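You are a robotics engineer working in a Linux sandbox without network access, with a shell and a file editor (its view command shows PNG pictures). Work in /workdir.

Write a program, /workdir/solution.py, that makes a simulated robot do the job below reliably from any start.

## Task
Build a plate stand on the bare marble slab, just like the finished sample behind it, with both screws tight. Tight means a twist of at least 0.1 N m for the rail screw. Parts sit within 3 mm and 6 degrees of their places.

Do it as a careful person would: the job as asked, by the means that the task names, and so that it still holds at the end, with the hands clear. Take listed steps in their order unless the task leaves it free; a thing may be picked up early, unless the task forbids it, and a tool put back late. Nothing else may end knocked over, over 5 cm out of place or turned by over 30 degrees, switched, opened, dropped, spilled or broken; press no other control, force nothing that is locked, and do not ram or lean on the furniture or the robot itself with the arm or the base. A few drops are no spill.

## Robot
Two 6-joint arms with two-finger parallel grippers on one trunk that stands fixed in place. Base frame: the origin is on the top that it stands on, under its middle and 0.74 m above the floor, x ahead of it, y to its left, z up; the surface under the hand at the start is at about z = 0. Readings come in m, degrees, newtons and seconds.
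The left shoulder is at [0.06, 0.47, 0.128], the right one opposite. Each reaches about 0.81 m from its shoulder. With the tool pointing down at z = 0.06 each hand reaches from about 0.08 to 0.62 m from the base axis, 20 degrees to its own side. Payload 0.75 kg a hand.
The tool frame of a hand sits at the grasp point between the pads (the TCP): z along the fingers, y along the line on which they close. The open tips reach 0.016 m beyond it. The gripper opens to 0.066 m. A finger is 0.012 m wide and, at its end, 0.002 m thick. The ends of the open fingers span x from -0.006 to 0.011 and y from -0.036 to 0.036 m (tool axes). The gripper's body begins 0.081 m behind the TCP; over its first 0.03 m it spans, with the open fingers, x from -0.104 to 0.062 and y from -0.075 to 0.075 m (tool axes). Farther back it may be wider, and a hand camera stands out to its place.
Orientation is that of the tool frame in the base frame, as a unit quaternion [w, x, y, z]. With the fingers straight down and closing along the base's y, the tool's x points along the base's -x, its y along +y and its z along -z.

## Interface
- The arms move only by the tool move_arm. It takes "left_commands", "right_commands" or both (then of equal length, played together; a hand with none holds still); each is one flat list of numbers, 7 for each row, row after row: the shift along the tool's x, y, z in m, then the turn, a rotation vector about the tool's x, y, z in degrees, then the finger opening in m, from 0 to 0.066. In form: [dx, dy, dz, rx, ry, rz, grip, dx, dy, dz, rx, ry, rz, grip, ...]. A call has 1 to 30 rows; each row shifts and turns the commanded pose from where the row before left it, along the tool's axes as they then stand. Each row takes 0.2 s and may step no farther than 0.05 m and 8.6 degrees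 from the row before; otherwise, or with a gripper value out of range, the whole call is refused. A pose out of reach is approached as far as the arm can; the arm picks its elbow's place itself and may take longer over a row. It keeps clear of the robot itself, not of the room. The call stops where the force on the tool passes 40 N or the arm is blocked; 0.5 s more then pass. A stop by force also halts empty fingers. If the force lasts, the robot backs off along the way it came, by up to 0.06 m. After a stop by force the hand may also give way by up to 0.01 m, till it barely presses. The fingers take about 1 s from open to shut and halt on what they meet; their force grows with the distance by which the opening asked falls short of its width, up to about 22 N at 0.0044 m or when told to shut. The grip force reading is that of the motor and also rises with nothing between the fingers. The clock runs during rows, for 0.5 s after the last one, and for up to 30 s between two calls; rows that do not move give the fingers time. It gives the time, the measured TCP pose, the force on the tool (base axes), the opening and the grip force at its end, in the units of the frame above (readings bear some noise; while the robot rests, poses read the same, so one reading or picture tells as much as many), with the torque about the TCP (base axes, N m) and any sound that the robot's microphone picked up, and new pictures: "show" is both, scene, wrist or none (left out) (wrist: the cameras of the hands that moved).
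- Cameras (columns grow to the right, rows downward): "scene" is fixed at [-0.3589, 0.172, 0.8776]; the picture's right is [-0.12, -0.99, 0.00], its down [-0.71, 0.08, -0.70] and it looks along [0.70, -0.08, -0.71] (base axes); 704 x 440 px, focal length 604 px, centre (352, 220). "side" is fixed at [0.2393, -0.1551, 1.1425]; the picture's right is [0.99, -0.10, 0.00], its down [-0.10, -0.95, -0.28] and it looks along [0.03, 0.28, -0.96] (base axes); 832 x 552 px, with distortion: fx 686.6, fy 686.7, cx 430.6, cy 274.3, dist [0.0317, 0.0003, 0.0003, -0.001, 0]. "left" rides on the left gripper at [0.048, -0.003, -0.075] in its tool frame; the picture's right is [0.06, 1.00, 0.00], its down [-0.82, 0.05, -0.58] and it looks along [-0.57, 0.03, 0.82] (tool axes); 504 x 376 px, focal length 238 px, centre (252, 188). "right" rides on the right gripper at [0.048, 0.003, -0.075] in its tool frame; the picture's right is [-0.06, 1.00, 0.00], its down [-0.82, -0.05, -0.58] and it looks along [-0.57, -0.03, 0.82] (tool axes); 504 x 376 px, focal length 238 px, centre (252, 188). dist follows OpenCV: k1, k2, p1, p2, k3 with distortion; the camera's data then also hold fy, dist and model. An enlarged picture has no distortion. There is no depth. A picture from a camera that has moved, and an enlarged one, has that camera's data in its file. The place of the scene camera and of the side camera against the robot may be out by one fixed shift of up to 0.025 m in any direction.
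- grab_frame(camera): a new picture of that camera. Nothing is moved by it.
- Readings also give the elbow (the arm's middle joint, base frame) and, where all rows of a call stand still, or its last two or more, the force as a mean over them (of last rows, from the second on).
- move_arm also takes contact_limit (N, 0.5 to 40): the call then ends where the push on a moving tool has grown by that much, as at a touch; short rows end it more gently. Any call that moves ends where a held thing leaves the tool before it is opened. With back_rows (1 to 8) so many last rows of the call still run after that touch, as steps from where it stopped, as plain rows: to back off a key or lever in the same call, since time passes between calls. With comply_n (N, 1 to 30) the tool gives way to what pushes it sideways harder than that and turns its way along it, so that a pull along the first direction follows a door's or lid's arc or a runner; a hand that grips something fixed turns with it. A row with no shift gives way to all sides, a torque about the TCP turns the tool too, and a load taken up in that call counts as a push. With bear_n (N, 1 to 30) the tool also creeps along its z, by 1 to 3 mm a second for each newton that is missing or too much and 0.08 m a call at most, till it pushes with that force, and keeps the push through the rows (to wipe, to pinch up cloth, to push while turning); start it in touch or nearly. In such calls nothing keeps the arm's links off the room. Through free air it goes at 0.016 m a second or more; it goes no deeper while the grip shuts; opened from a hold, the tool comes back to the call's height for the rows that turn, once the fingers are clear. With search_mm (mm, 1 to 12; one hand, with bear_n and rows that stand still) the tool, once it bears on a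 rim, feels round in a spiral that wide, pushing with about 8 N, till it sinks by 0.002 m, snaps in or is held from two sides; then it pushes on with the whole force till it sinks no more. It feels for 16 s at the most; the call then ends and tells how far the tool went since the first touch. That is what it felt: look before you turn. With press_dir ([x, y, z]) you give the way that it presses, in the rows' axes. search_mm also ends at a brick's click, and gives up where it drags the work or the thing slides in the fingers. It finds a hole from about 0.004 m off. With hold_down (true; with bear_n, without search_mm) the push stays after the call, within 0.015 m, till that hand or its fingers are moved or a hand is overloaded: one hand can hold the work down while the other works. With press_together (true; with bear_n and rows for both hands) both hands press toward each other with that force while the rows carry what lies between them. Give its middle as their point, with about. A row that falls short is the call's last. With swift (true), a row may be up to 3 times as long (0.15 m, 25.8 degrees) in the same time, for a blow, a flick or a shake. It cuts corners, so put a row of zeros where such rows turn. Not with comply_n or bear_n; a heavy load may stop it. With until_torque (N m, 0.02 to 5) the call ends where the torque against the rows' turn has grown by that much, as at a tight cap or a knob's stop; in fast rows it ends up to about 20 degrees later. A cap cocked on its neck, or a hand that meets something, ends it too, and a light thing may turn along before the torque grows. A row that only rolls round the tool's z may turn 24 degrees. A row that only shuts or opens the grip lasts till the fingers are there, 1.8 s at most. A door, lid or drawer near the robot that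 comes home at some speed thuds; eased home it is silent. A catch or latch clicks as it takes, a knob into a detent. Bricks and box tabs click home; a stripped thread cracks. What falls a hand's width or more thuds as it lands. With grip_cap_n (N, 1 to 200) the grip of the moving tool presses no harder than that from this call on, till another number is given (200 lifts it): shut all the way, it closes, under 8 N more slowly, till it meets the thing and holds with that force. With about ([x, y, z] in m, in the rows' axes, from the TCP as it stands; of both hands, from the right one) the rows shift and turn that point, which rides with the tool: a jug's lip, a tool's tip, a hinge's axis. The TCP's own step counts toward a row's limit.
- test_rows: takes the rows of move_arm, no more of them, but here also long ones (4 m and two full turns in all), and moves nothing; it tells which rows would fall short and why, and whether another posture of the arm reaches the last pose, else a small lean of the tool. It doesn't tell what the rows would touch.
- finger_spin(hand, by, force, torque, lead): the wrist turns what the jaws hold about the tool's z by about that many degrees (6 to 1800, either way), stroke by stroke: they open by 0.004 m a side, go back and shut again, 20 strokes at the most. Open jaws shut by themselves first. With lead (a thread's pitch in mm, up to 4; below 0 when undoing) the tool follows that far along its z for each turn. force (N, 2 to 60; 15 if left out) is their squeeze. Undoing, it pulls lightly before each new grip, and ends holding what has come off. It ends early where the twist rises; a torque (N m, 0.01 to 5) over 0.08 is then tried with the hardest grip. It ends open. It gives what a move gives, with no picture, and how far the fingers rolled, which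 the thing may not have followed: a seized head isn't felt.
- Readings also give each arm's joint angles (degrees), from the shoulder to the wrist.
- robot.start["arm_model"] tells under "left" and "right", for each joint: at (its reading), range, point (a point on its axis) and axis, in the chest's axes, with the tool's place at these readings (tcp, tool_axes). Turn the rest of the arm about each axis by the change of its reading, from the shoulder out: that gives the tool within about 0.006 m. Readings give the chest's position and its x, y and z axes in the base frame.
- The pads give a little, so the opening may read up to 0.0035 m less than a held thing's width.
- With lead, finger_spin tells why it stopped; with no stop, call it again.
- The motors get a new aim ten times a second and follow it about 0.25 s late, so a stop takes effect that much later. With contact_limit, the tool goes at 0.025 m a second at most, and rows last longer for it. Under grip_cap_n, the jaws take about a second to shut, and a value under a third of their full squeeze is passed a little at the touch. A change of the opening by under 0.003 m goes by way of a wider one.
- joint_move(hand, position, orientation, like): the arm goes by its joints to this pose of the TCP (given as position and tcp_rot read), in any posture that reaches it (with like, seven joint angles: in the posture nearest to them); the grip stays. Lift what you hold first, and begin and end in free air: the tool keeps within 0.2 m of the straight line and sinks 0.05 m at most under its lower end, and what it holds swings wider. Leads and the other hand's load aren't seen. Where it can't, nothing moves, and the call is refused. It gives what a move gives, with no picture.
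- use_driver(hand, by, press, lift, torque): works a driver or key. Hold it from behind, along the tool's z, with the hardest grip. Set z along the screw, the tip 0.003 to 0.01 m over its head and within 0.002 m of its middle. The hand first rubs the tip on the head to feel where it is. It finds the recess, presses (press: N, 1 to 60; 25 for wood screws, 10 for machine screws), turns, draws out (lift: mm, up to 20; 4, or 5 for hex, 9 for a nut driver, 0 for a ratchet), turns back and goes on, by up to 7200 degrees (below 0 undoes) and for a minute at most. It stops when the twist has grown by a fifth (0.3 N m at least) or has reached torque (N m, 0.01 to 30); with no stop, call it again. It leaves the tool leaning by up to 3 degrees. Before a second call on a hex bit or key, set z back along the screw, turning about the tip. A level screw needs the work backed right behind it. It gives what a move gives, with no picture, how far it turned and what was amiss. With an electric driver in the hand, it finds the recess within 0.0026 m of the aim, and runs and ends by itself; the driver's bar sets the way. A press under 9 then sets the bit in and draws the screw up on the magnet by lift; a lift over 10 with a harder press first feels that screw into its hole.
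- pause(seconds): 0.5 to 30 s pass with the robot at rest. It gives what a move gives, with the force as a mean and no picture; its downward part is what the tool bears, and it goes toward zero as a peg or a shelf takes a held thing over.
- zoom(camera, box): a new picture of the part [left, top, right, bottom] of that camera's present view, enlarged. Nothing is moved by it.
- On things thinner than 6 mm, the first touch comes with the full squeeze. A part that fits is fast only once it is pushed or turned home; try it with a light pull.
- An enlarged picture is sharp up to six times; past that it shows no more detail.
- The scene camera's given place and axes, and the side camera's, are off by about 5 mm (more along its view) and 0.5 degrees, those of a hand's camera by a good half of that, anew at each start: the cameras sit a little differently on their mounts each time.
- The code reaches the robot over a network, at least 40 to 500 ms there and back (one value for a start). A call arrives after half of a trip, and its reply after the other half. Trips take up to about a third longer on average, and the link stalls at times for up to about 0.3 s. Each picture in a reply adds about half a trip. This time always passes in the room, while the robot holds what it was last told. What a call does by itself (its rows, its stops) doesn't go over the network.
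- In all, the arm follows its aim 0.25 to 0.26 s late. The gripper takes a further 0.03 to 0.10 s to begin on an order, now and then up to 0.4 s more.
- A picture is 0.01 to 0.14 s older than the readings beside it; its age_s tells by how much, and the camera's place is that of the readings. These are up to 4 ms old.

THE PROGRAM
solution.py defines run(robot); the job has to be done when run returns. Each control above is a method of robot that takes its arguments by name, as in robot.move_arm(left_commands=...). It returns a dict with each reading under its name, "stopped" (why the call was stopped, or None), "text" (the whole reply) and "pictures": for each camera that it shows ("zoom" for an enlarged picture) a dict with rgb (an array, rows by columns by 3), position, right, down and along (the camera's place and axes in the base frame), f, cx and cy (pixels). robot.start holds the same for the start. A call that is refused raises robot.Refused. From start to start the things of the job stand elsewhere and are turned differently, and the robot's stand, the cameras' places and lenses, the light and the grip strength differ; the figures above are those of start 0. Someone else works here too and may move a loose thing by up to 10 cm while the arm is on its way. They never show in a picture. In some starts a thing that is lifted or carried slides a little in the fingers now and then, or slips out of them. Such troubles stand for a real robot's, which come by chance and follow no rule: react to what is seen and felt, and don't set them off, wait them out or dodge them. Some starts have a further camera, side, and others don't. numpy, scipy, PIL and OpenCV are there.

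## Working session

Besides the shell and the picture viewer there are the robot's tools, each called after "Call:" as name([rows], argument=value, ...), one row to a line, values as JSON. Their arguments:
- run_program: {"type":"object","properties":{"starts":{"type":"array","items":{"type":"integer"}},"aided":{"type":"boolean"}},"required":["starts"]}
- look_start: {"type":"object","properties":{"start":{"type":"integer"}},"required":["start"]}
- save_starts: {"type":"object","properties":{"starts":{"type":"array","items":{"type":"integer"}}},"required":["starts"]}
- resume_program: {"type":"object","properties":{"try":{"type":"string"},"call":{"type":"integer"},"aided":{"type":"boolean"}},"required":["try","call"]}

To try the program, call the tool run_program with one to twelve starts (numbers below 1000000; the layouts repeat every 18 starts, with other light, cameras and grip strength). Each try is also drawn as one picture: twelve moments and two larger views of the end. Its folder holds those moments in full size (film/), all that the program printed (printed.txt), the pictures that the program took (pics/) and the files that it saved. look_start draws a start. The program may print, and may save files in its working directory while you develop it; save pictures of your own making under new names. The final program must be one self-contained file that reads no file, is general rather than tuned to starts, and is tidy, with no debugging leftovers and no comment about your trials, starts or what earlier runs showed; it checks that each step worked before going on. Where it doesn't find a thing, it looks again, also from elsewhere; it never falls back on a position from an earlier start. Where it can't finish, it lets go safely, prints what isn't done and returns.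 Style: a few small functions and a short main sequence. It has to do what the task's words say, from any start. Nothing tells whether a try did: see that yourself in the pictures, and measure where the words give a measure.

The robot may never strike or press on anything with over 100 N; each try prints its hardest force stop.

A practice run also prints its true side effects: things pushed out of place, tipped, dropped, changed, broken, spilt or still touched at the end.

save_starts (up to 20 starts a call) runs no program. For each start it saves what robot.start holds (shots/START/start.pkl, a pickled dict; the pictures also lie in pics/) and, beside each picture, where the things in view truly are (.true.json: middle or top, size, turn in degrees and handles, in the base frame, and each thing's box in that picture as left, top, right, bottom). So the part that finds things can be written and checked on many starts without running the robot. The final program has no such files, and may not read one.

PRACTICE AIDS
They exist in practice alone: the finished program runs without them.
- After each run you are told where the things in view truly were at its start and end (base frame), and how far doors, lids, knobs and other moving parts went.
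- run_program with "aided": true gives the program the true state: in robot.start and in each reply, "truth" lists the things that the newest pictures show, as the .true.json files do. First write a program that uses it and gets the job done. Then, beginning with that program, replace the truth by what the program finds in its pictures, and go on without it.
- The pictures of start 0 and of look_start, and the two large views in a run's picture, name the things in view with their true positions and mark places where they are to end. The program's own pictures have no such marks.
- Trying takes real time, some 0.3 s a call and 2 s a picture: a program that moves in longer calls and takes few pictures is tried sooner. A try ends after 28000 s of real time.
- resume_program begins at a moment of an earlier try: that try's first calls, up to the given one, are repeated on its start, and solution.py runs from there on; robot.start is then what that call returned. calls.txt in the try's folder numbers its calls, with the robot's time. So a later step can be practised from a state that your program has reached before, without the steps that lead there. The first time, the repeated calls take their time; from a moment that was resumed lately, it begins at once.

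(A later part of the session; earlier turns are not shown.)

View /workdir/tmp/a.png

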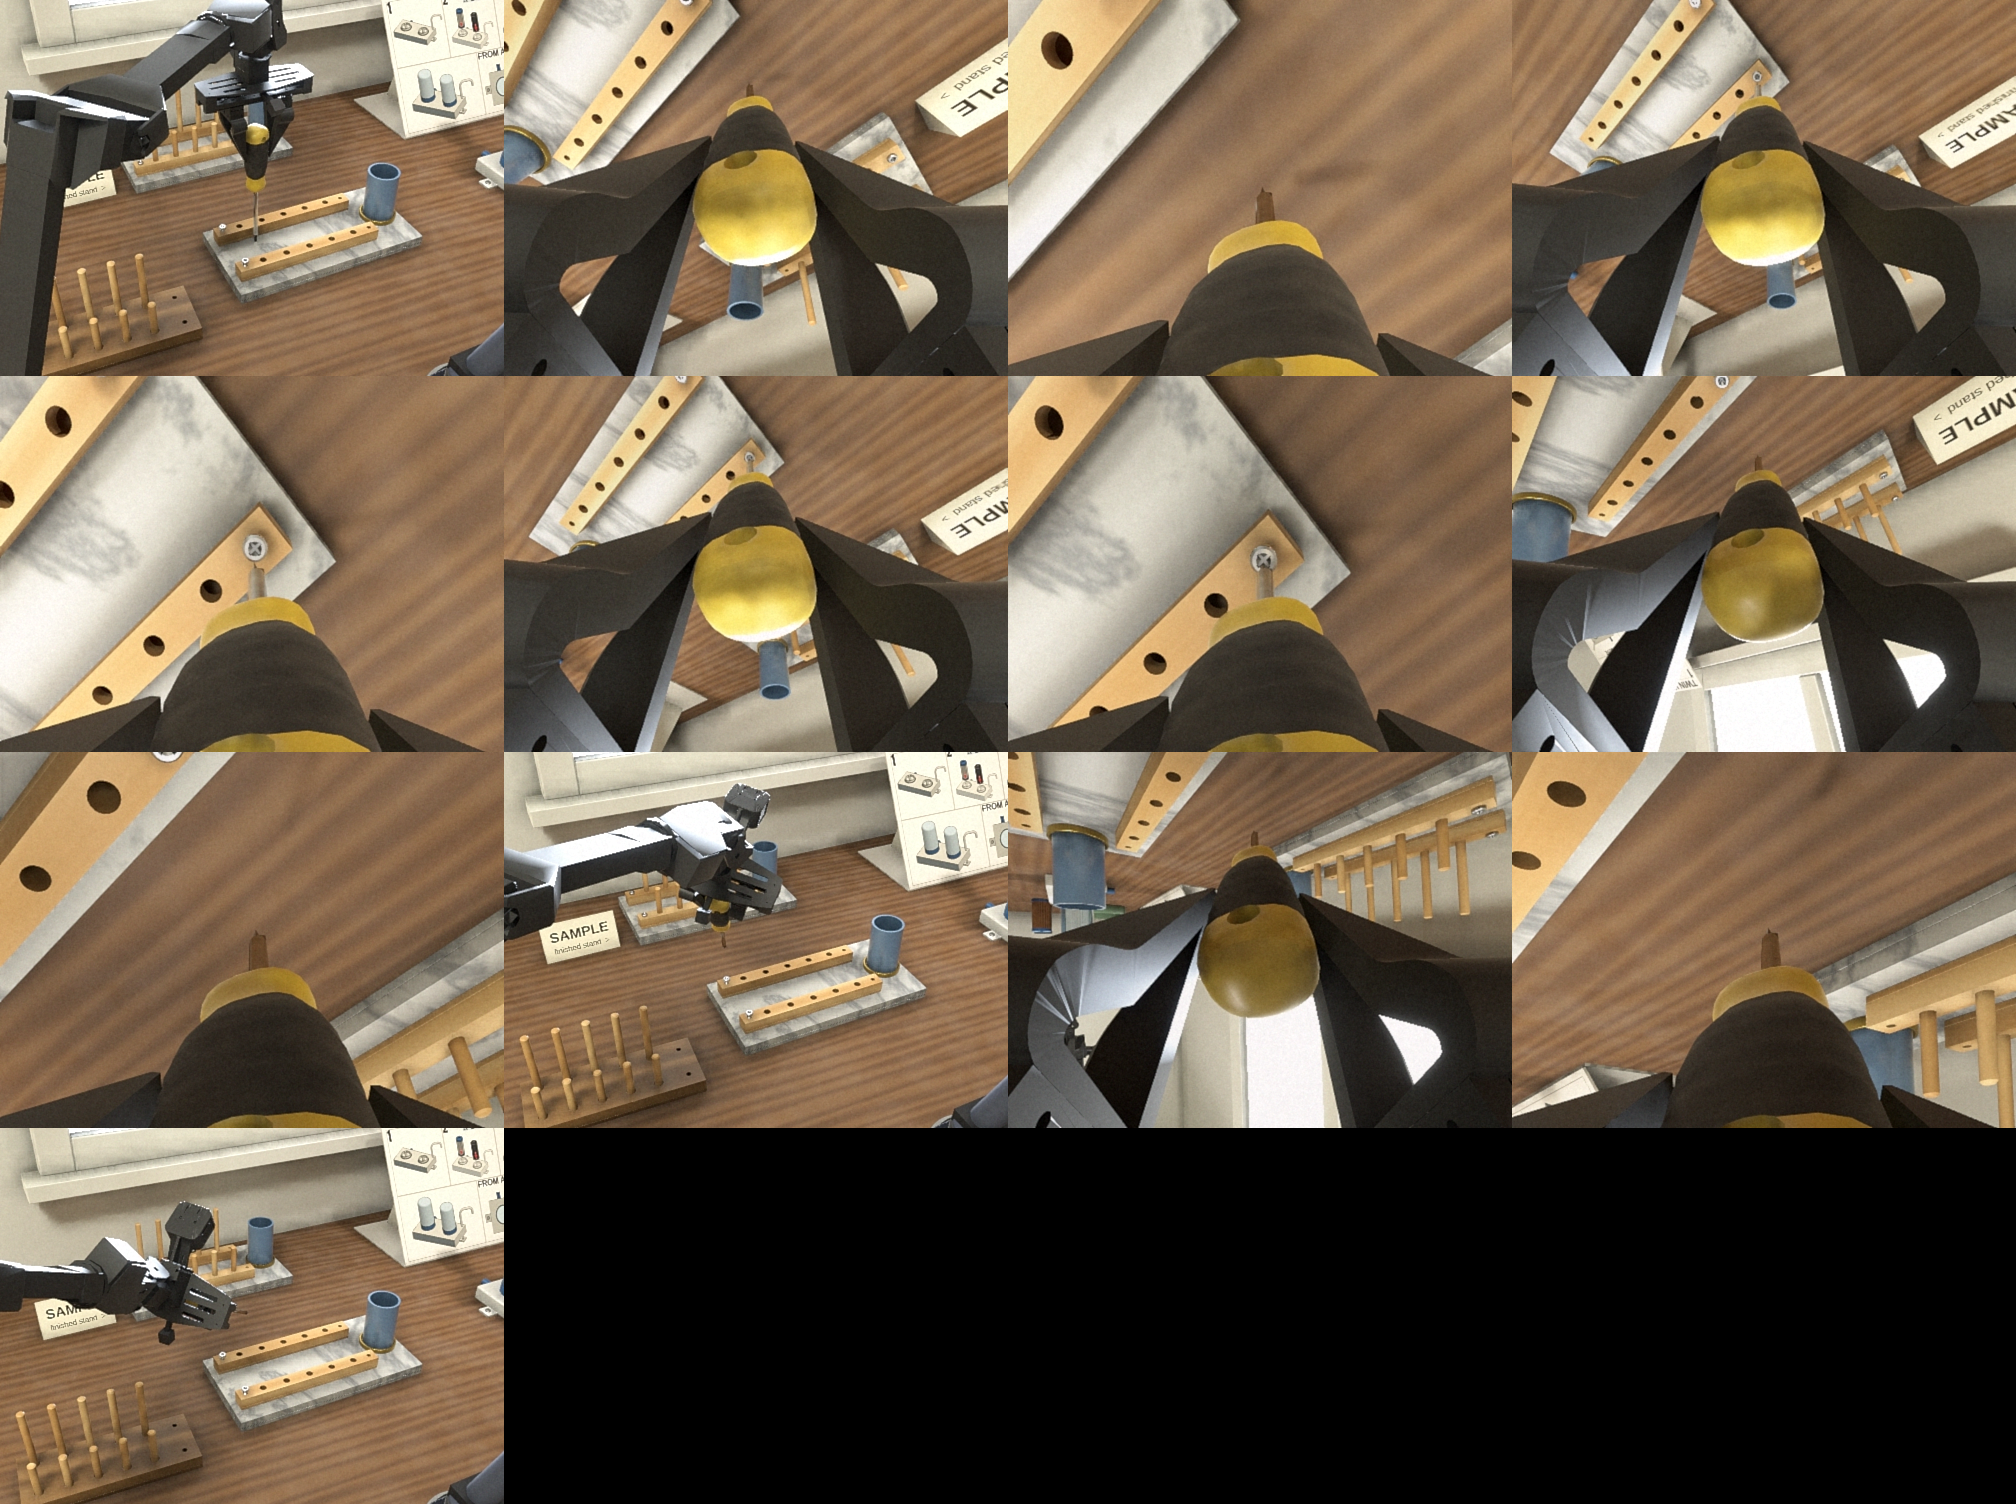

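```bash
cd /workdir; ls; ls src tmp | head -100; wc -l src/*; cat src/a_base.py
```

```text
__pycache__
old
pics
runs
shots
solution.py
src
start0
tmp
src:
a_base.py
b_vision.py
c_things.py
d_motion.py
e_survey.py
f_job.py

tmp:
a.png
an1.py
an10.py
an11.py
an12.py
an13.py
an14.py
an15.py
an16.py
an17.py
an18.py
an19.py
an2.py
an20.py
an21.py
an22.py
an23.py
an24.py
an25.py
an3.py
an4.py
an5.py
an6.py
an7.py
an8.py
an9.py
b.png
build.sh
cal.pkl
cal7.pkl
cal8.pkl
d14.pkl
d16.pkl
dev.py
drivers.pkl
drv1.py
drv2.py
drv3.py
drv4.py
drv5.py
e1.py
e2.py
e3.py
e4.py
e5.py
e6.py
e7.py
e8.py
e9.py
ed.py
ef.py
f0.png
f5.png
kin.py
last.py
meas.py
mkst.py
mont.py
off.py
plot.py
pnp0.pkl
pnp5.pkl
recal.py
sheet.py
sheet0.png
sheet1.png
sheet2.png
sheet2.py
show.py
st.py
st_now.py
state.py
strokes.py
t_drv.py
t_drv2.py
t_drv3.py
t_plan.py
t_screw.py
t_screw2.py
t_screw3.py
t_spot.py
  279 src/a_base.py
  237 src/b_vision.py
  172 src/c_things.py
  106 src/d_motion.py
  117 src/e_survey.py
  201 src/f_job.py
 1112 total
"""Builds the plate stand with the left arm, guided by that hand's camera."""
from copy import copy
from types import SimpleNamespace

import cv2
import numpy as np
from numpy.linalg import inv, norm
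from scipy.ndimage import map_coordinates
from scipy.optimize import least_squares
from scipy.spatial import cKDTree
from scipy.spatial.transform import Rotation

# Sizes in m. Poses are 4 x 4 matrices; the frame of a part lies in the middle of its underside.
OPEN, PAD, TIP = 0.066, 0.004, 0.016
SLAB = np.array([0.15, 0.31, 0.018])
RAIL = np.array([0.022, 0.23, 0.02])
RAIL_X, RAIL_Y, RAIL_END = (-0.042, 0.042), 0.03, 0.104
PEG_HOLES = np.arange(-2, 3) * 0.038
RING_Y = -0.1213


class Trouble(Exception):
    """A step did not work."""


# ---------------------------------------------------------------- geometry

def pose(position=(0, 0, 0), rotation=np.eye(3)):
    matrix = np.eye(4)
    matrix[:3, :3], matrix[:3, 3] = rotation, position
    return matrix


def shift(x=0.0, y=0.0, z=0.0):
    return pose((x, y, z))


def turn(axis, angle):
    """A rotation by an angle in radians about axis 0, 1 or 2."""
    i, j = (axis + 1) % 3, (axis + 2) % 3
    matrix = np.eye(4)
    matrix[i, i] = matrix[j, j] = np.cos(angle)
    matrix[j, i], matrix[i, j] = np.sin(angle), -np.sin(angle)
    return matrix


def from_vector(vector):
    return pose(vector[:3], Rotation.from_rotvec(vector[3:]).as_matrix())


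def to_vector(matrix):
    return np.r_[matrix[:3, 3], Rotation.from_matrix(matrix[:3, :3]).as_rotvec()]


def apply(matrix, points):
    return np.asarray(points) @ matrix[:3, :3].T + matrix[:3, 3]


def heading(matrix):
    return np.arctan2(matrix[1, 0], matrix[0, 0])


def on_table(x, y, yaw):
    return shift(x, y) @ turn(2, yaw)


def tool_pose(position, yaw, pitch=0.0, roll=0.0):
    """Fingers down, facing yaw, their tips swung that way by pitch (degrees)."""
    yaw, pitch, roll = np.radians([yaw, pitch, roll])
    return pose(position) @ turn(2, yaw) @ turn(1, -pitch) @ turn(0, roll) @ turn(1, np.pi)


# ---------------------------------------------------------------- arm

SHOULDER = np.array([0.06, 0.47, 0.1279])
UPPER_ARM, FOREARM, HAND = np.array([0.05955, 0, 0.3]), 0.3, 0.1998
JOINT_LOW = np.radians([-170, -98, 22, -170, 12, -168])
JOINT_HIGH = np.radians([170, 66, 172, 170, 121, 168])


def link_frames(q):
    base = pose(SHOULDER) @ turn(2, -q[0])
    upper = base @ turn(1, q[1])
    elbow = upper @ pose(UPPER_ARM) @ turn(1, q[2] - np.pi / 2)
    forearm = elbow @ shift(FOREARM) @ turn(0, -q[3])
    wrist = forearm @ turn(1, q[4])
    tool = wrist @ turn(0, -q[5]) @ shift(HAND) @ turn(1, np.pi / 2)
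    return base, upper, elbow, forearm, wrist, tool


def forward(q):
    return link_frames(q)[-1]


def joint_axes(q):
    frames = link_frames(q)
    axes = [sign * f[:3, k] for f, k, sign in zip(frames, (2, 1, 1, 0, 1, 2), (-1, 1, 1, -1, 1, -1))]
    return np.array(axes), np.array([f[:3, 3] for f in frames])


def inverse(tool):
    """The joint angles for a tool pose, or None where it is out of reach."""
    x, y, z = tool[:3, 3] - HAND * tool[:3, 2] - SHOULDER
    span, upper = norm([x, y, z]), norm(UPPER_ARM)
    if not 0.05 < span < upper + FOREARM:
        return None
    crank = np.arctan2(UPPER_ARM[0], UPPER_ARM[2])
    q0 = -np.arctan2(y, x)
    q1 = np.arctan2(np.hypot(x, y), z) - np.arccos((upper**2 + span**2 - FOREARM**2) / (2 * upper * span)) - crank
    q2 = crank + np.pi - np.arccos((upper**2 + FOREARM**2 - span**2) / (2 * upper * FOREARM))
    w = turn(1, np.pi / 2 - q1 - q2) @ turn(2, q0) @ tool @ turn(1, -np.pi / 2)
    q = np.array([q0, q1, q2, -np.arctan2(w[1, 0], -w[2, 0]), np.arccos(w[0, 0]), -np.arctan2(w[0, 1], w[0, 2])])
    return q if np.all((JOINT_LOW < q) & (q < JOINT_HIGH)) else None


def joint_lag(q):
    """How far each joint hangs behind its aim under gravity, and how far more friction holds it."""
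    axes, points = joint_axes(q)
    masses = ((0.8, (points[1] + points[2]) / 2, 1), (0.8, (points[2] + points[3]) / 2, 2),
              (0.9, 0.55 * points[3] + 0.45 * points[5], 5))
    torque = sum(m * (np.cross(c - points, [0, 0, -9.8]) * axes).sum(1) * (np.arange(6) <= last)
                 for m, c, last in masses)
    sag = -np.radians([0, 0.145, 0.14, 0.5, 0.5, 0]) * torque
    return sag, np.radians([0.2, 0.17 + 0.085 * abs(torque[1]), 0.5, 0.2, 0.3, 0.18])


def read_tool(reply, hand="left"):
    w, x, y, z = reply[hand + "_tcp_rot"]
    return pose(reply[hand + "_position"], Rotation.from_quat([x, y, z, w]).as_matrix())


def read_joints(reply):
    """The joint angles, sharpened by the finer reading of the tool's pose."""
    q = np.radians(np.delete(reply["left_joint angles"], 2))
    axes, points = joint_axes(q)
    read, reckoned = read_tool(reply), forward(q)
    slopes = np.vstack([np.cross(axes, points[5] - points).T, axes.T, np.eye(6)])
    error = np.r_[read[:3, 3] - reckoned[:3, 3], to_vector(read @ inv(reckoned))[3:], np.zeros(6)]
    weight = 1 / np.repeat([1e-4, 7e-4, 5e-4, 5e-4], 3)
    return q + np.linalg.lstsq(slopes * weight[:, None], error * weight, rcond=None)[0]


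def row(start, end, grip):
    step = to_vector(inv(start) @ end)
    return [*map(float, step[:3]), *map(float, np.degrees(step[3:])), float(grip)]


class Arm:
    """The left arm. Its poses are true ones: the readings, corrected by the calibrated joint offsets."""

    def __init__(self, robot):
        self.robot, self.stand, self.offsets, self.grip = robot, np.eye(4), np.zeros(6), OPEN
        self.trim = np.zeros((2, 6))
        self.take(robot.start)
        picture = robot.start["pictures"]["left"]
        axes = Rotation.from_matrix(np.array([picture[k] for k in ("right", "down", "along")]).T)
        self.mount = inv(forward(self.q)) @ pose(picture["position"], axes.as_matrix())
        self.anchor()

    def take(self, reply):
        self.reply, self.q, self.opening = reply, read_joints(reply), reply["left_opening"]

    def tool_at(self, q):
        return self.stand @ forward(q + self.offsets)

    @property
    def pose(self):
        return self.tool_at(self.q)

    def joints(self, tool):
        q = inverse(inv(self.stand) @ tool)
        if q is None:
            raise Trouble("a pose is out of reach")
        return q - self.offsets

    def rows(self, aims):
        chain = [forward(q) for q in [self.aim, *aims]]
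        return [value for a, b in zip(chain, chain[1:]) for value in row(a, b, self.grip)]

    def send(self, rows, **options):
        """Gives why the rows ended early, or None."""
        self.take(self.robot.move_arm(left_commands=rows, **options))
        why = self.reply["stopped"] or ("out of reach" if "out of reach" in self.reply["text"] else None)
        if why:
            self.aim, self.anchored = self.q + joint_lag(self.q)[0], False
        return why

    def play(self, aims, **options):
        """Sends the motors through a list of joint aims."""
        for first in range(0, len(aims), 30):
            rows, self.aim = self.rows(aims[first:first + 30]), aims[first:first + 30][-1]
            why = self.send(rows, **options)
            if why:
                raise Trouble("the arm was stopped: " + why)

    def anchor(self):
        """Tells the motors an absolute aim, here in free air, so that later rows start from a known pose."""
        self.aim, self.anchored = self.q + joint_lag(self.q)[0], True
        tool = forward(self.aim)
        x, y, z, w = map(float, Rotation.from_matrix(tool[:3, :3]).as_quat())
        self.take(self.robot.joint_move(hand="left", position=tool[:3, 3].tolist(), orientation=[w, x, y, z],
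                                        like=self.reply["left_joint angles"]))

    def follow(self, tools, pace=1.0, free=True):
        """Moves through tool poses, making up for sag and friction; what is left over in free air is learned."""
        aims, before = [self.aim], self.q
        for q in map(self.joints, tools):
            sag, friction = joint_lag(q)
            way = np.clip((q - before) / np.radians(0.1), -1, 1)
            blend = np.array([1 - way, 1 + way]) / 2
            aims.append(q + sag + friction * way + (blend * self.trim).sum(0))
            before = q
        self.play(timed(aims, pace))
        if free and self.anchored:
            self.trim += 0.25 * blend * np.clip(q - self.q, -0.01, 0.01)

    def move(self, tool, pace=1.0, free=True):
        self.follow(straight(self.pose, tool), pace, free)

    def sweep(self, start, end):
        """Poses on the way from one to another, with the joints turning evenly."""
        start, end = self.joints(start), self.joints(end)
        return [self.tool_at(q) for q in np.linspace(start, end, int(np.degrees(abs(end - start).max()) / 3) + 3)]

    def can_reach(self, tools):
        """Whether the robot's own body lets the hand go to the first pose and on through the others."""
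        way = self.sweep(self.pose, tools[0])
        aims = [self.joints(tool) for tool in way[1::len(way) // 12 + 1] + list(tools)]
        return "every row is in reach" in self.robot.test_rows(left_commands=self.rows(aims))["text"]

    def miss(self, tool, point):
        return apply(self.pose, point) - apply(tool, point)

    def fingers(self, grip):
        self.grip = grip
        self.play([self.aim] * 2)

    def look(self):
        self.play([self.aim], show="wrist")
        return View(self, self.reply["pictures"]["left"])

    def zoom(self, view, point):
        """A close-up of the part of a view round a point."""
        half = np.array([100, 75])
        middle = np.clip(view.pixels(apply(inv(view.camera), point)), half, view.bright.shape[::-1] - half)
        box = [int(side) for side in np.r_[middle - half, middle + half]]
        return View(self, self.robot.zoom(camera="left", box=box)["pictures"]["zoom"])


def straight(start, end):
    """Poses along the straight line from one pose to another."""
    step = to_vector(inv(start) @ end)
    count = int(max(norm(step[:3]) / 0.02, norm(step[3:]) / 0.1)) + 1
    return [start @ from_vector(step * k / count) for k in range(1, count + 1)]


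def timed(aims, pace):
    """Resamples a joint path into rows that start and end gently."""
    tools = [forward(q) for q in aims]
    steps = np.array([to_vector(inv(a) @ b) for a, b in zip(tools, tools[1:])])
    cost = np.maximum(norm(steps[:, :3], axis=1) / 0.042, norm(steps[:, 3:], axis=1) / np.radians(7.2)) / pace
    along = np.r_[0, np.cumsum(cost + 1e-6)]
    count = int(along[-1]) + 3
    speed = np.minimum(np.minimum(np.arange(1, count + 1), np.arange(count, 0, -1)), 3)
    while along[-1] * speed.max() > speed.sum():
        speed = np.insert(speed, len(speed) // 2, 3)
    marks = np.cumsum(speed) / speed.sum() * along[-1]
    return list(np.array([np.interp(marks, along, joint) for joint in np.array(aims).T]).T)


def park_right_arm(robot):
    """Takes the right hand to its own side, if it is not there."""
    if robot.start["right_position"][1] > -0.35:
        reply = robot.joint_move(hand="right", position=[0.33, -0.45, 0.26], orientation=[0, 0, 1, 0],
                                 like=[0, 0, 0, 90, 0, 90, 0])
        if reply["right_position"][1] > -0.35:
            raise Trouble("the right hand is in the way")
```

```bash
cd /workdir; cat src/b_vision.py
```

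```text
# ---------------------------------------------------------------- pictures

# How what lies outside an edge differs from the inside: in brightness, in red over blue, in strength of colour.
LIGHT, WARM, VIVID = np.eye(3)
DARK, COLD, OTHER = -LIGHT, -WARM, np.zeros(3)
AREA, CELL = (-0.08, -0.2, 0.7, 0.68), 0.002
FINGER_HULL = np.array([(x, y, z) for xs, ys, z in (((-0.002, 0.011), (-0.0005, 0.003), 0.016),
                                                   ((0.022,), (0.001, 0.09), -0.042),
                                                   ((-0.025,), (0.001, 0.09), -0.07)) for x in xs for y in ys])


class View:
    """A picture of the hand's camera: its brightness, warmth and colour, and what the fingers leave clear."""

    def __init__(self, arm, picture):
        self.arm, self.q, self.f = arm, arm.q, picture["f"]
        self.centre = np.array([picture["cx"], picture["cy"]]) - 0.5
        light = cv2.GaussianBlur((np.float32(picture["rgb"]) / 255) ** 2.2, (0, 0), 0.7)
        self.bright, self.warm = light.mean(2), light[..., 0] - light[..., 2]
        self.vivid = self.warm / (self.bright + 0.01)
        self.clear = cv2.erode(np.ones(self.bright.shape, np.uint8), np.ones((5, 5)), borderValue=0)
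        finger = FINGER_HULL + [0, arm.opening / 2, 0]
        self.clear = self.without(apply(arm.pose, finger * [1, side, 1]) for side in (-1, 1)).clear

    def without(self, bodies):
        """The same view, with all blanked out that these bodies of points may hide."""
        view, hidden = copy(self), np.zeros_like(self.clear)
        for points in (apply(inv(self.camera), body) for body in bodies):
            if (points[:, 2] > 0).any():
                cv2.fillConvexPoly(hidden, cv2.convexHull(np.int32(self.pixels(points))), 1)
        view.clear = self.clear & (1 - cv2.dilate(hidden, np.ones((5, 5))))
        return view

    @property
    def camera(self):
        return self.arm.tool_at(self.q) @ self.arm.mount

    def pixels(self, points):
        return points[..., :2] / np.maximum(points[..., 2:], 0.002) * self.f + self.centre


def edge(points, along, outward, outside):
    """Edge samples: place, direction, outward direction, and how the outside differs from the inside."""
    return np.hstack([np.broadcast_to(part, (len(points), np.shape(part)[-1]))
                      for part in (points, along, outward, outside)])


def line(start, end, outward, outside, step=0.004):
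    way = np.subtract(end, start)
    count = max(2, int(norm(way) / step))
    return edge(start + (np.arange(count)[:, None] + 0.5) / count * way, way / norm(way), outward, outside)


def circle(centre, radius, outside, count=16):
    angle = np.arange(count) * 2 * np.pi / count
    outward = np.c_[np.cos(angle), np.sin(angle), 0 * angle]
    return edge(centre + radius * outward, np.cross([0, 0, 1], outward), outward, outside)


def facing(edges, eye, sign=1):
    """The samples on the side toward the eye, or with sign -1 away from it."""
    sight = eye - edges[:, :3]
    return edges[sign * (sight * edges[:, 6:9]).sum(1) > 0]


def rectangle(size, z, outside):
    a, b = size[0] / 2, size[1] / 2
    return np.vstack([line((-a, s * b, z), (a, s * b, z), (0, s, 0), outside) for s in (-1, 1)]
                     + [line((s * a, -b, z), (s * a, b, z), (s, 0, 0), outside) for s in (-1, 1)])


def cylinder(eye, radius, low, high, outside, bevel=0.0, step=0.003):
    """The outline of an upright cylinder, as the eye sees it."""
    angle = np.arctan2(eye[1], eye[0]) + np.array([-1, 1]) * np.arccos(min(radius / norm(eye[:2]), 1))
    sides = [line(radius * n + (0, 0, low + bevel), radius * n + (0, 0, high - bevel), n, outside, step)
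             for n in np.c_[np.cos(angle), np.sin(angle), [0, 0]]]
    count = max(24, int(6 * radius / step))
    ends = [facing(circle((0, 0, z), radius - bevel / 4, outside, count), eye, sign * np.sign(eye[2] - z))
            for z, sign in ((low + 0.4 * bevel, 1), (high - 0.4 * bevel, -1))]
    return np.vstack(sides + ends)


def lathed(eye, profile, low, high, outside, step=0.002):
    """The outline, between two heights, of an upright body with a profile (heights, radii), as the eye sees it."""
    z = np.repeat(np.arange(low + step / 2, high, step), 2)
    radius, above_it, below_it = (np.interp(z + offset, *profile) for offset in (0, step / 2, -step / 2))
    slope = (above_it - below_it) / step
    cosine = (radius + slope * (eye[2] - z)) / norm(eye[:2])
    angle = np.arctan2(eye[1], eye[0]) + np.arccos(np.clip(cosine, -1, 1)) * (-1) ** np.arange(len(z))
    points = np.c_[radius * np.cos(angle), radius * np.sin(angle), z]
    outward = np.c_[np.cos(angle), np.sin(angle), -slope]
    along = np.cross(outward, eye - points)
    return edge(points, along / norm(along, axis=1, keepdims=True), outward, outside)[abs(cosine) < 1]


def unhidden(edges, eye, profile):
    """The samples that a lathed body doesn't hide itself."""
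    rays = edges[:, None, :3] + np.linspace(0.01, 0.8, 60)[:, None] * (eye - edges[:, None, :3])
    depth = np.interp(rays[..., 2], *profile, left=0, right=0) - norm(rays[..., :2], axis=2)
    return edges[depth.max(1) < 0.0002]


def moved(model, place):
    """An edge model that stands at a place in another frame."""
    def edges(eye):
        samples = model(apply(inv(place), eye))
        return edge(apply(place, samples[:, :3]), samples[:, 3:6] @ place[:3, :3].T,
                    samples[:, 6:9] @ place[:3, :3].T, samples[:, 9:])
    return edges


def above(model, place, z):
    """What is left of an edge model that stands at a place, above the level z there."""
    def edges(eye):
        samples = model(eye)
        return samples[apply(place, samples[:, :3])[:, 2] > z + 0.001]
    return edges


def find_edges(view, placed, edges, reach):
    """Looks for each edge sample across its direction, within reach pixels."""
    at = view.pixels(apply(placed, edges[:, :3]))
    along, outward = (view.pixels(apply(placed, edges[:, :3] + 1e-4 * edges[:, k:k + 3])) - at for k in (3, 6))
    normal = along[:, ::-1] * [1, -1] / (norm(along, axis=1, keepdims=True) + 1e-9)
    normal *= np.sign((normal * outward).sum(1, keepdims=True))
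    offsets = np.arange(-reach - 1, reach + 1.01, 0.5)
    probes = (at[:, None] + offsets[:, None] * normal[:, None]).transpose(2, 0, 1)[::-1]
    clear = map_coordinates(view.clear, probes, order=0) > 0
    levels = np.array([map_coordinates(channel, probes, order=1) for channel in (view.bright, view.warm, view.vivid)])
    levels[:2] /= levels[0].mean(1, keepdims=True) + 0.01
    steps = (levels[..., 2:] - levels[..., :-2]) * (clear[:, 2:] & clear[:, :-2])
    slope = np.where(edges[:, 9:].any(1, keepdims=True), (edges.T[9:, :, None] * steps).sum(0), norm(steps[:2], axis=0))
    best = np.argmax(slope[:, 1:-1] * np.exp(-0.5 * (offsets[2:-2] / reach) ** 2), axis=1) + 1
    before, peak, after = (slope[np.arange(len(best)), best + k] for k in (-1, 0, 1))
    visible = clear[:, len(offsets) // 2]
    found = visible & (peak > 0.06) & (peak >= np.maximum(before, after)) & (before * after != 0)
    offset = offsets[best + 1] + 0.25 * (before - after) / np.minimum(before - 2 * peak + after, -1e-9)
    return visible, found, at + offset[:, None] * normal, normal


class Fit:
    """The pose of an edge model in a view, fitted from a guess that is good to spread (m and radians)."""

    def __init__(self, view, model, guess, spread, reaches=(8, 5, 3, 2, 2)):
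        origin, prior = inv(view.camera) @ guess, np.diag(1 / np.square([*spread, 0.2]))
        self.view, self.placed, glare = view, origin, 0.0
        for reach in reaches:
            edges = model(inv(self.placed)[:3, 3])
            visible, found, seen, normal = find_edges(view, self.placed, edges, reach)
            points, side, seen, normal = edges[found, :3], np.sign(edges[found, 9:].sum(1)), seen[found], normal[found]
            for scale in np.maximum(reach / np.array([2, 4, 6]), 0.4):
                local = apply(self.placed, points)
                error = ((view.pixels(local) - seen) * normal).sum(1) + glare * side
                pull = np.c_[normal, -(normal * local[:, :2]).sum(1) / local[:, 2]] * view.f / local[:, 2:]
                pull = pull @ self.placed[:3, :3]
                slopes = np.c_[pull, np.cross(points, pull), side]
                weight = 0.5 / (scale * (1 + (error / scale) ** 2)) ** 2
                stiffness = slopes.T @ (slopes * weight[:, None]) + prior
                push = slopes.T @ (weight * error) + prior @ [*to_vector(inv(origin) @ self.placed), glare]
                step = -np.linalg.solve(stiffness, push)
                self.placed, glare = self.placed @ from_vector(step[:6]), glare + step[6]
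        self.doubt, self.glare = inv(stiffness)[:6, :6], glare
        self.count = int((abs(error) < 1).sum())
        self.share = self.count / max(visible.sum(), 1)

    @property
    def pose(self):
        return self.view.camera @ self.placed


def plan(view, channel, z, area, cell):
    """A picture redrawn as a map of the level z over area (x0, y0, x1, y1), and where that map is valid."""
    to_camera = inv(view.camera) @ np.array([[cell, 0, area[0]], [0, cell, area[1]], [0, 0, z], [0, 0, 1]])
    lens = np.array([[view.f, 0, view.centre[0]], [0, view.f, view.centre[1]], [0, 0, 1]])
    size = tuple(int(round((area[k + 2] - area[k]) / cell)) for k in (0, 1))
    drawn, valid = (cv2.warpPerspective(np.float32(layer), lens @ to_camera[:3], size,
                                        flags=cv2.INTER_LINEAR | cv2.WARP_INVERSE_MAP)
                    for layer in (channel, view.clear))
    return drawn, np.float32(valid > 0.99)


def correlate(image, kernel):
    return cv2.filter2D(image, -1, np.float32(kernel), borderType=cv2.BORDER_CONSTANT)


def kernel_grid(radius, cell, yaw):
    """The coordinates, in the frame of a part turned by yaw, of the cells round it."""
    y, x = np.mgrid[-int(radius / cell):int(radius / cell) + 1, -int(radius / cell):int(radius / cell) + 1] * cell
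    return x * np.cos(yaw) + y * np.sin(yaw), y * np.cos(yaw) - x * np.sin(yaw)


def patch_mean(drawn, valid, patch):
    """At each place of a map, its mean under a patch, and the share of the patch that is valid."""
    cover = correlate(valid, patch / patch.sum())
    return correlate(drawn * valid, patch / patch.sum()) / np.maximum(cover, 0.3), cover


def peaks(scores, yaws, area, cell, count, apart):
    """The best places in a stack of score maps, one map for each yaw: (score, pose)."""
    best, which, found = np.max(scores, 0), np.argmax(scores, 0), []
    for _ in range(count):
        j, i = np.unravel_index(np.argmax(best), best.shape)
        found.append((best[j, i], on_table(area[0] + i * cell, area[1] + j * cell, yaws[which[j, i]])))
        cv2.circle(best, (int(i), int(j)), int(apart / cell), -9, -1)
    return found


def spot_map(views, z, radius, outside):
    """How much each place on the level z looks like a disc that differs so from what is round it."""
    x, y = kernel_grid(radius + 0.006, CELL, 0)
    distance, sector = np.hypot(x, y), np.round(np.arctan2(y, x) / (np.pi / 4)) % 4
    around = abs(distance - radius - 0.003) < 0.0025
    patches = [distance < radius - 0.0005] + [around & (sector == k) for k in range(4)]
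    total, weights = 0, 0.05
    for view in views:
        channel = outside[0] * np.log(view.bright + 0.01) + outside[2] * view.vivid
        drawn, valid = plan(view, channel, z, AREA, CELL)
        means, seen = np.moveaxis([patch_mean(drawn, valid, patch) for patch in patches], 1, 0)
        weight = np.clip(2 * seen.min(0) - 0.8, 0, 1)
        contrast = 0.75 * means[1:].min(0) + 0.25 * means[1:].mean(0) - means[0]
        total, weights = total + weight * np.tanh(2 * contrast), weights + weight
    return np.float32(total / weights)


def spot(views, marks, yaws, count=6):
    """Likely poses of a thing that shows as discs: (x, y, z, radius, outside)."""
    marks = [(*mark[:4], tuple(mark[4])) for mark in marks]
    maps = {kind: spot_map(views, *kind) for kind in {mark[2:] for mark in marks}}
    scores = []
    for yaw in yaws:
        steps = apply(turn(2, yaw), [(*mark[:2], 0) for mark in marks])[:, :2] / CELL
        layers = [cv2.warpAffine(maps[mark[2:]], np.c_[np.eye(2), -step], maps[mark[2:]].shape[::-1])
                  for mark, step in zip(marks, steps)]
        scores.append(np.mean(layers, 0) - 0.5 * np.std(layers, 0))
    return peaks(scores, yaws, AREA, CELL, count, 0.012)
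```

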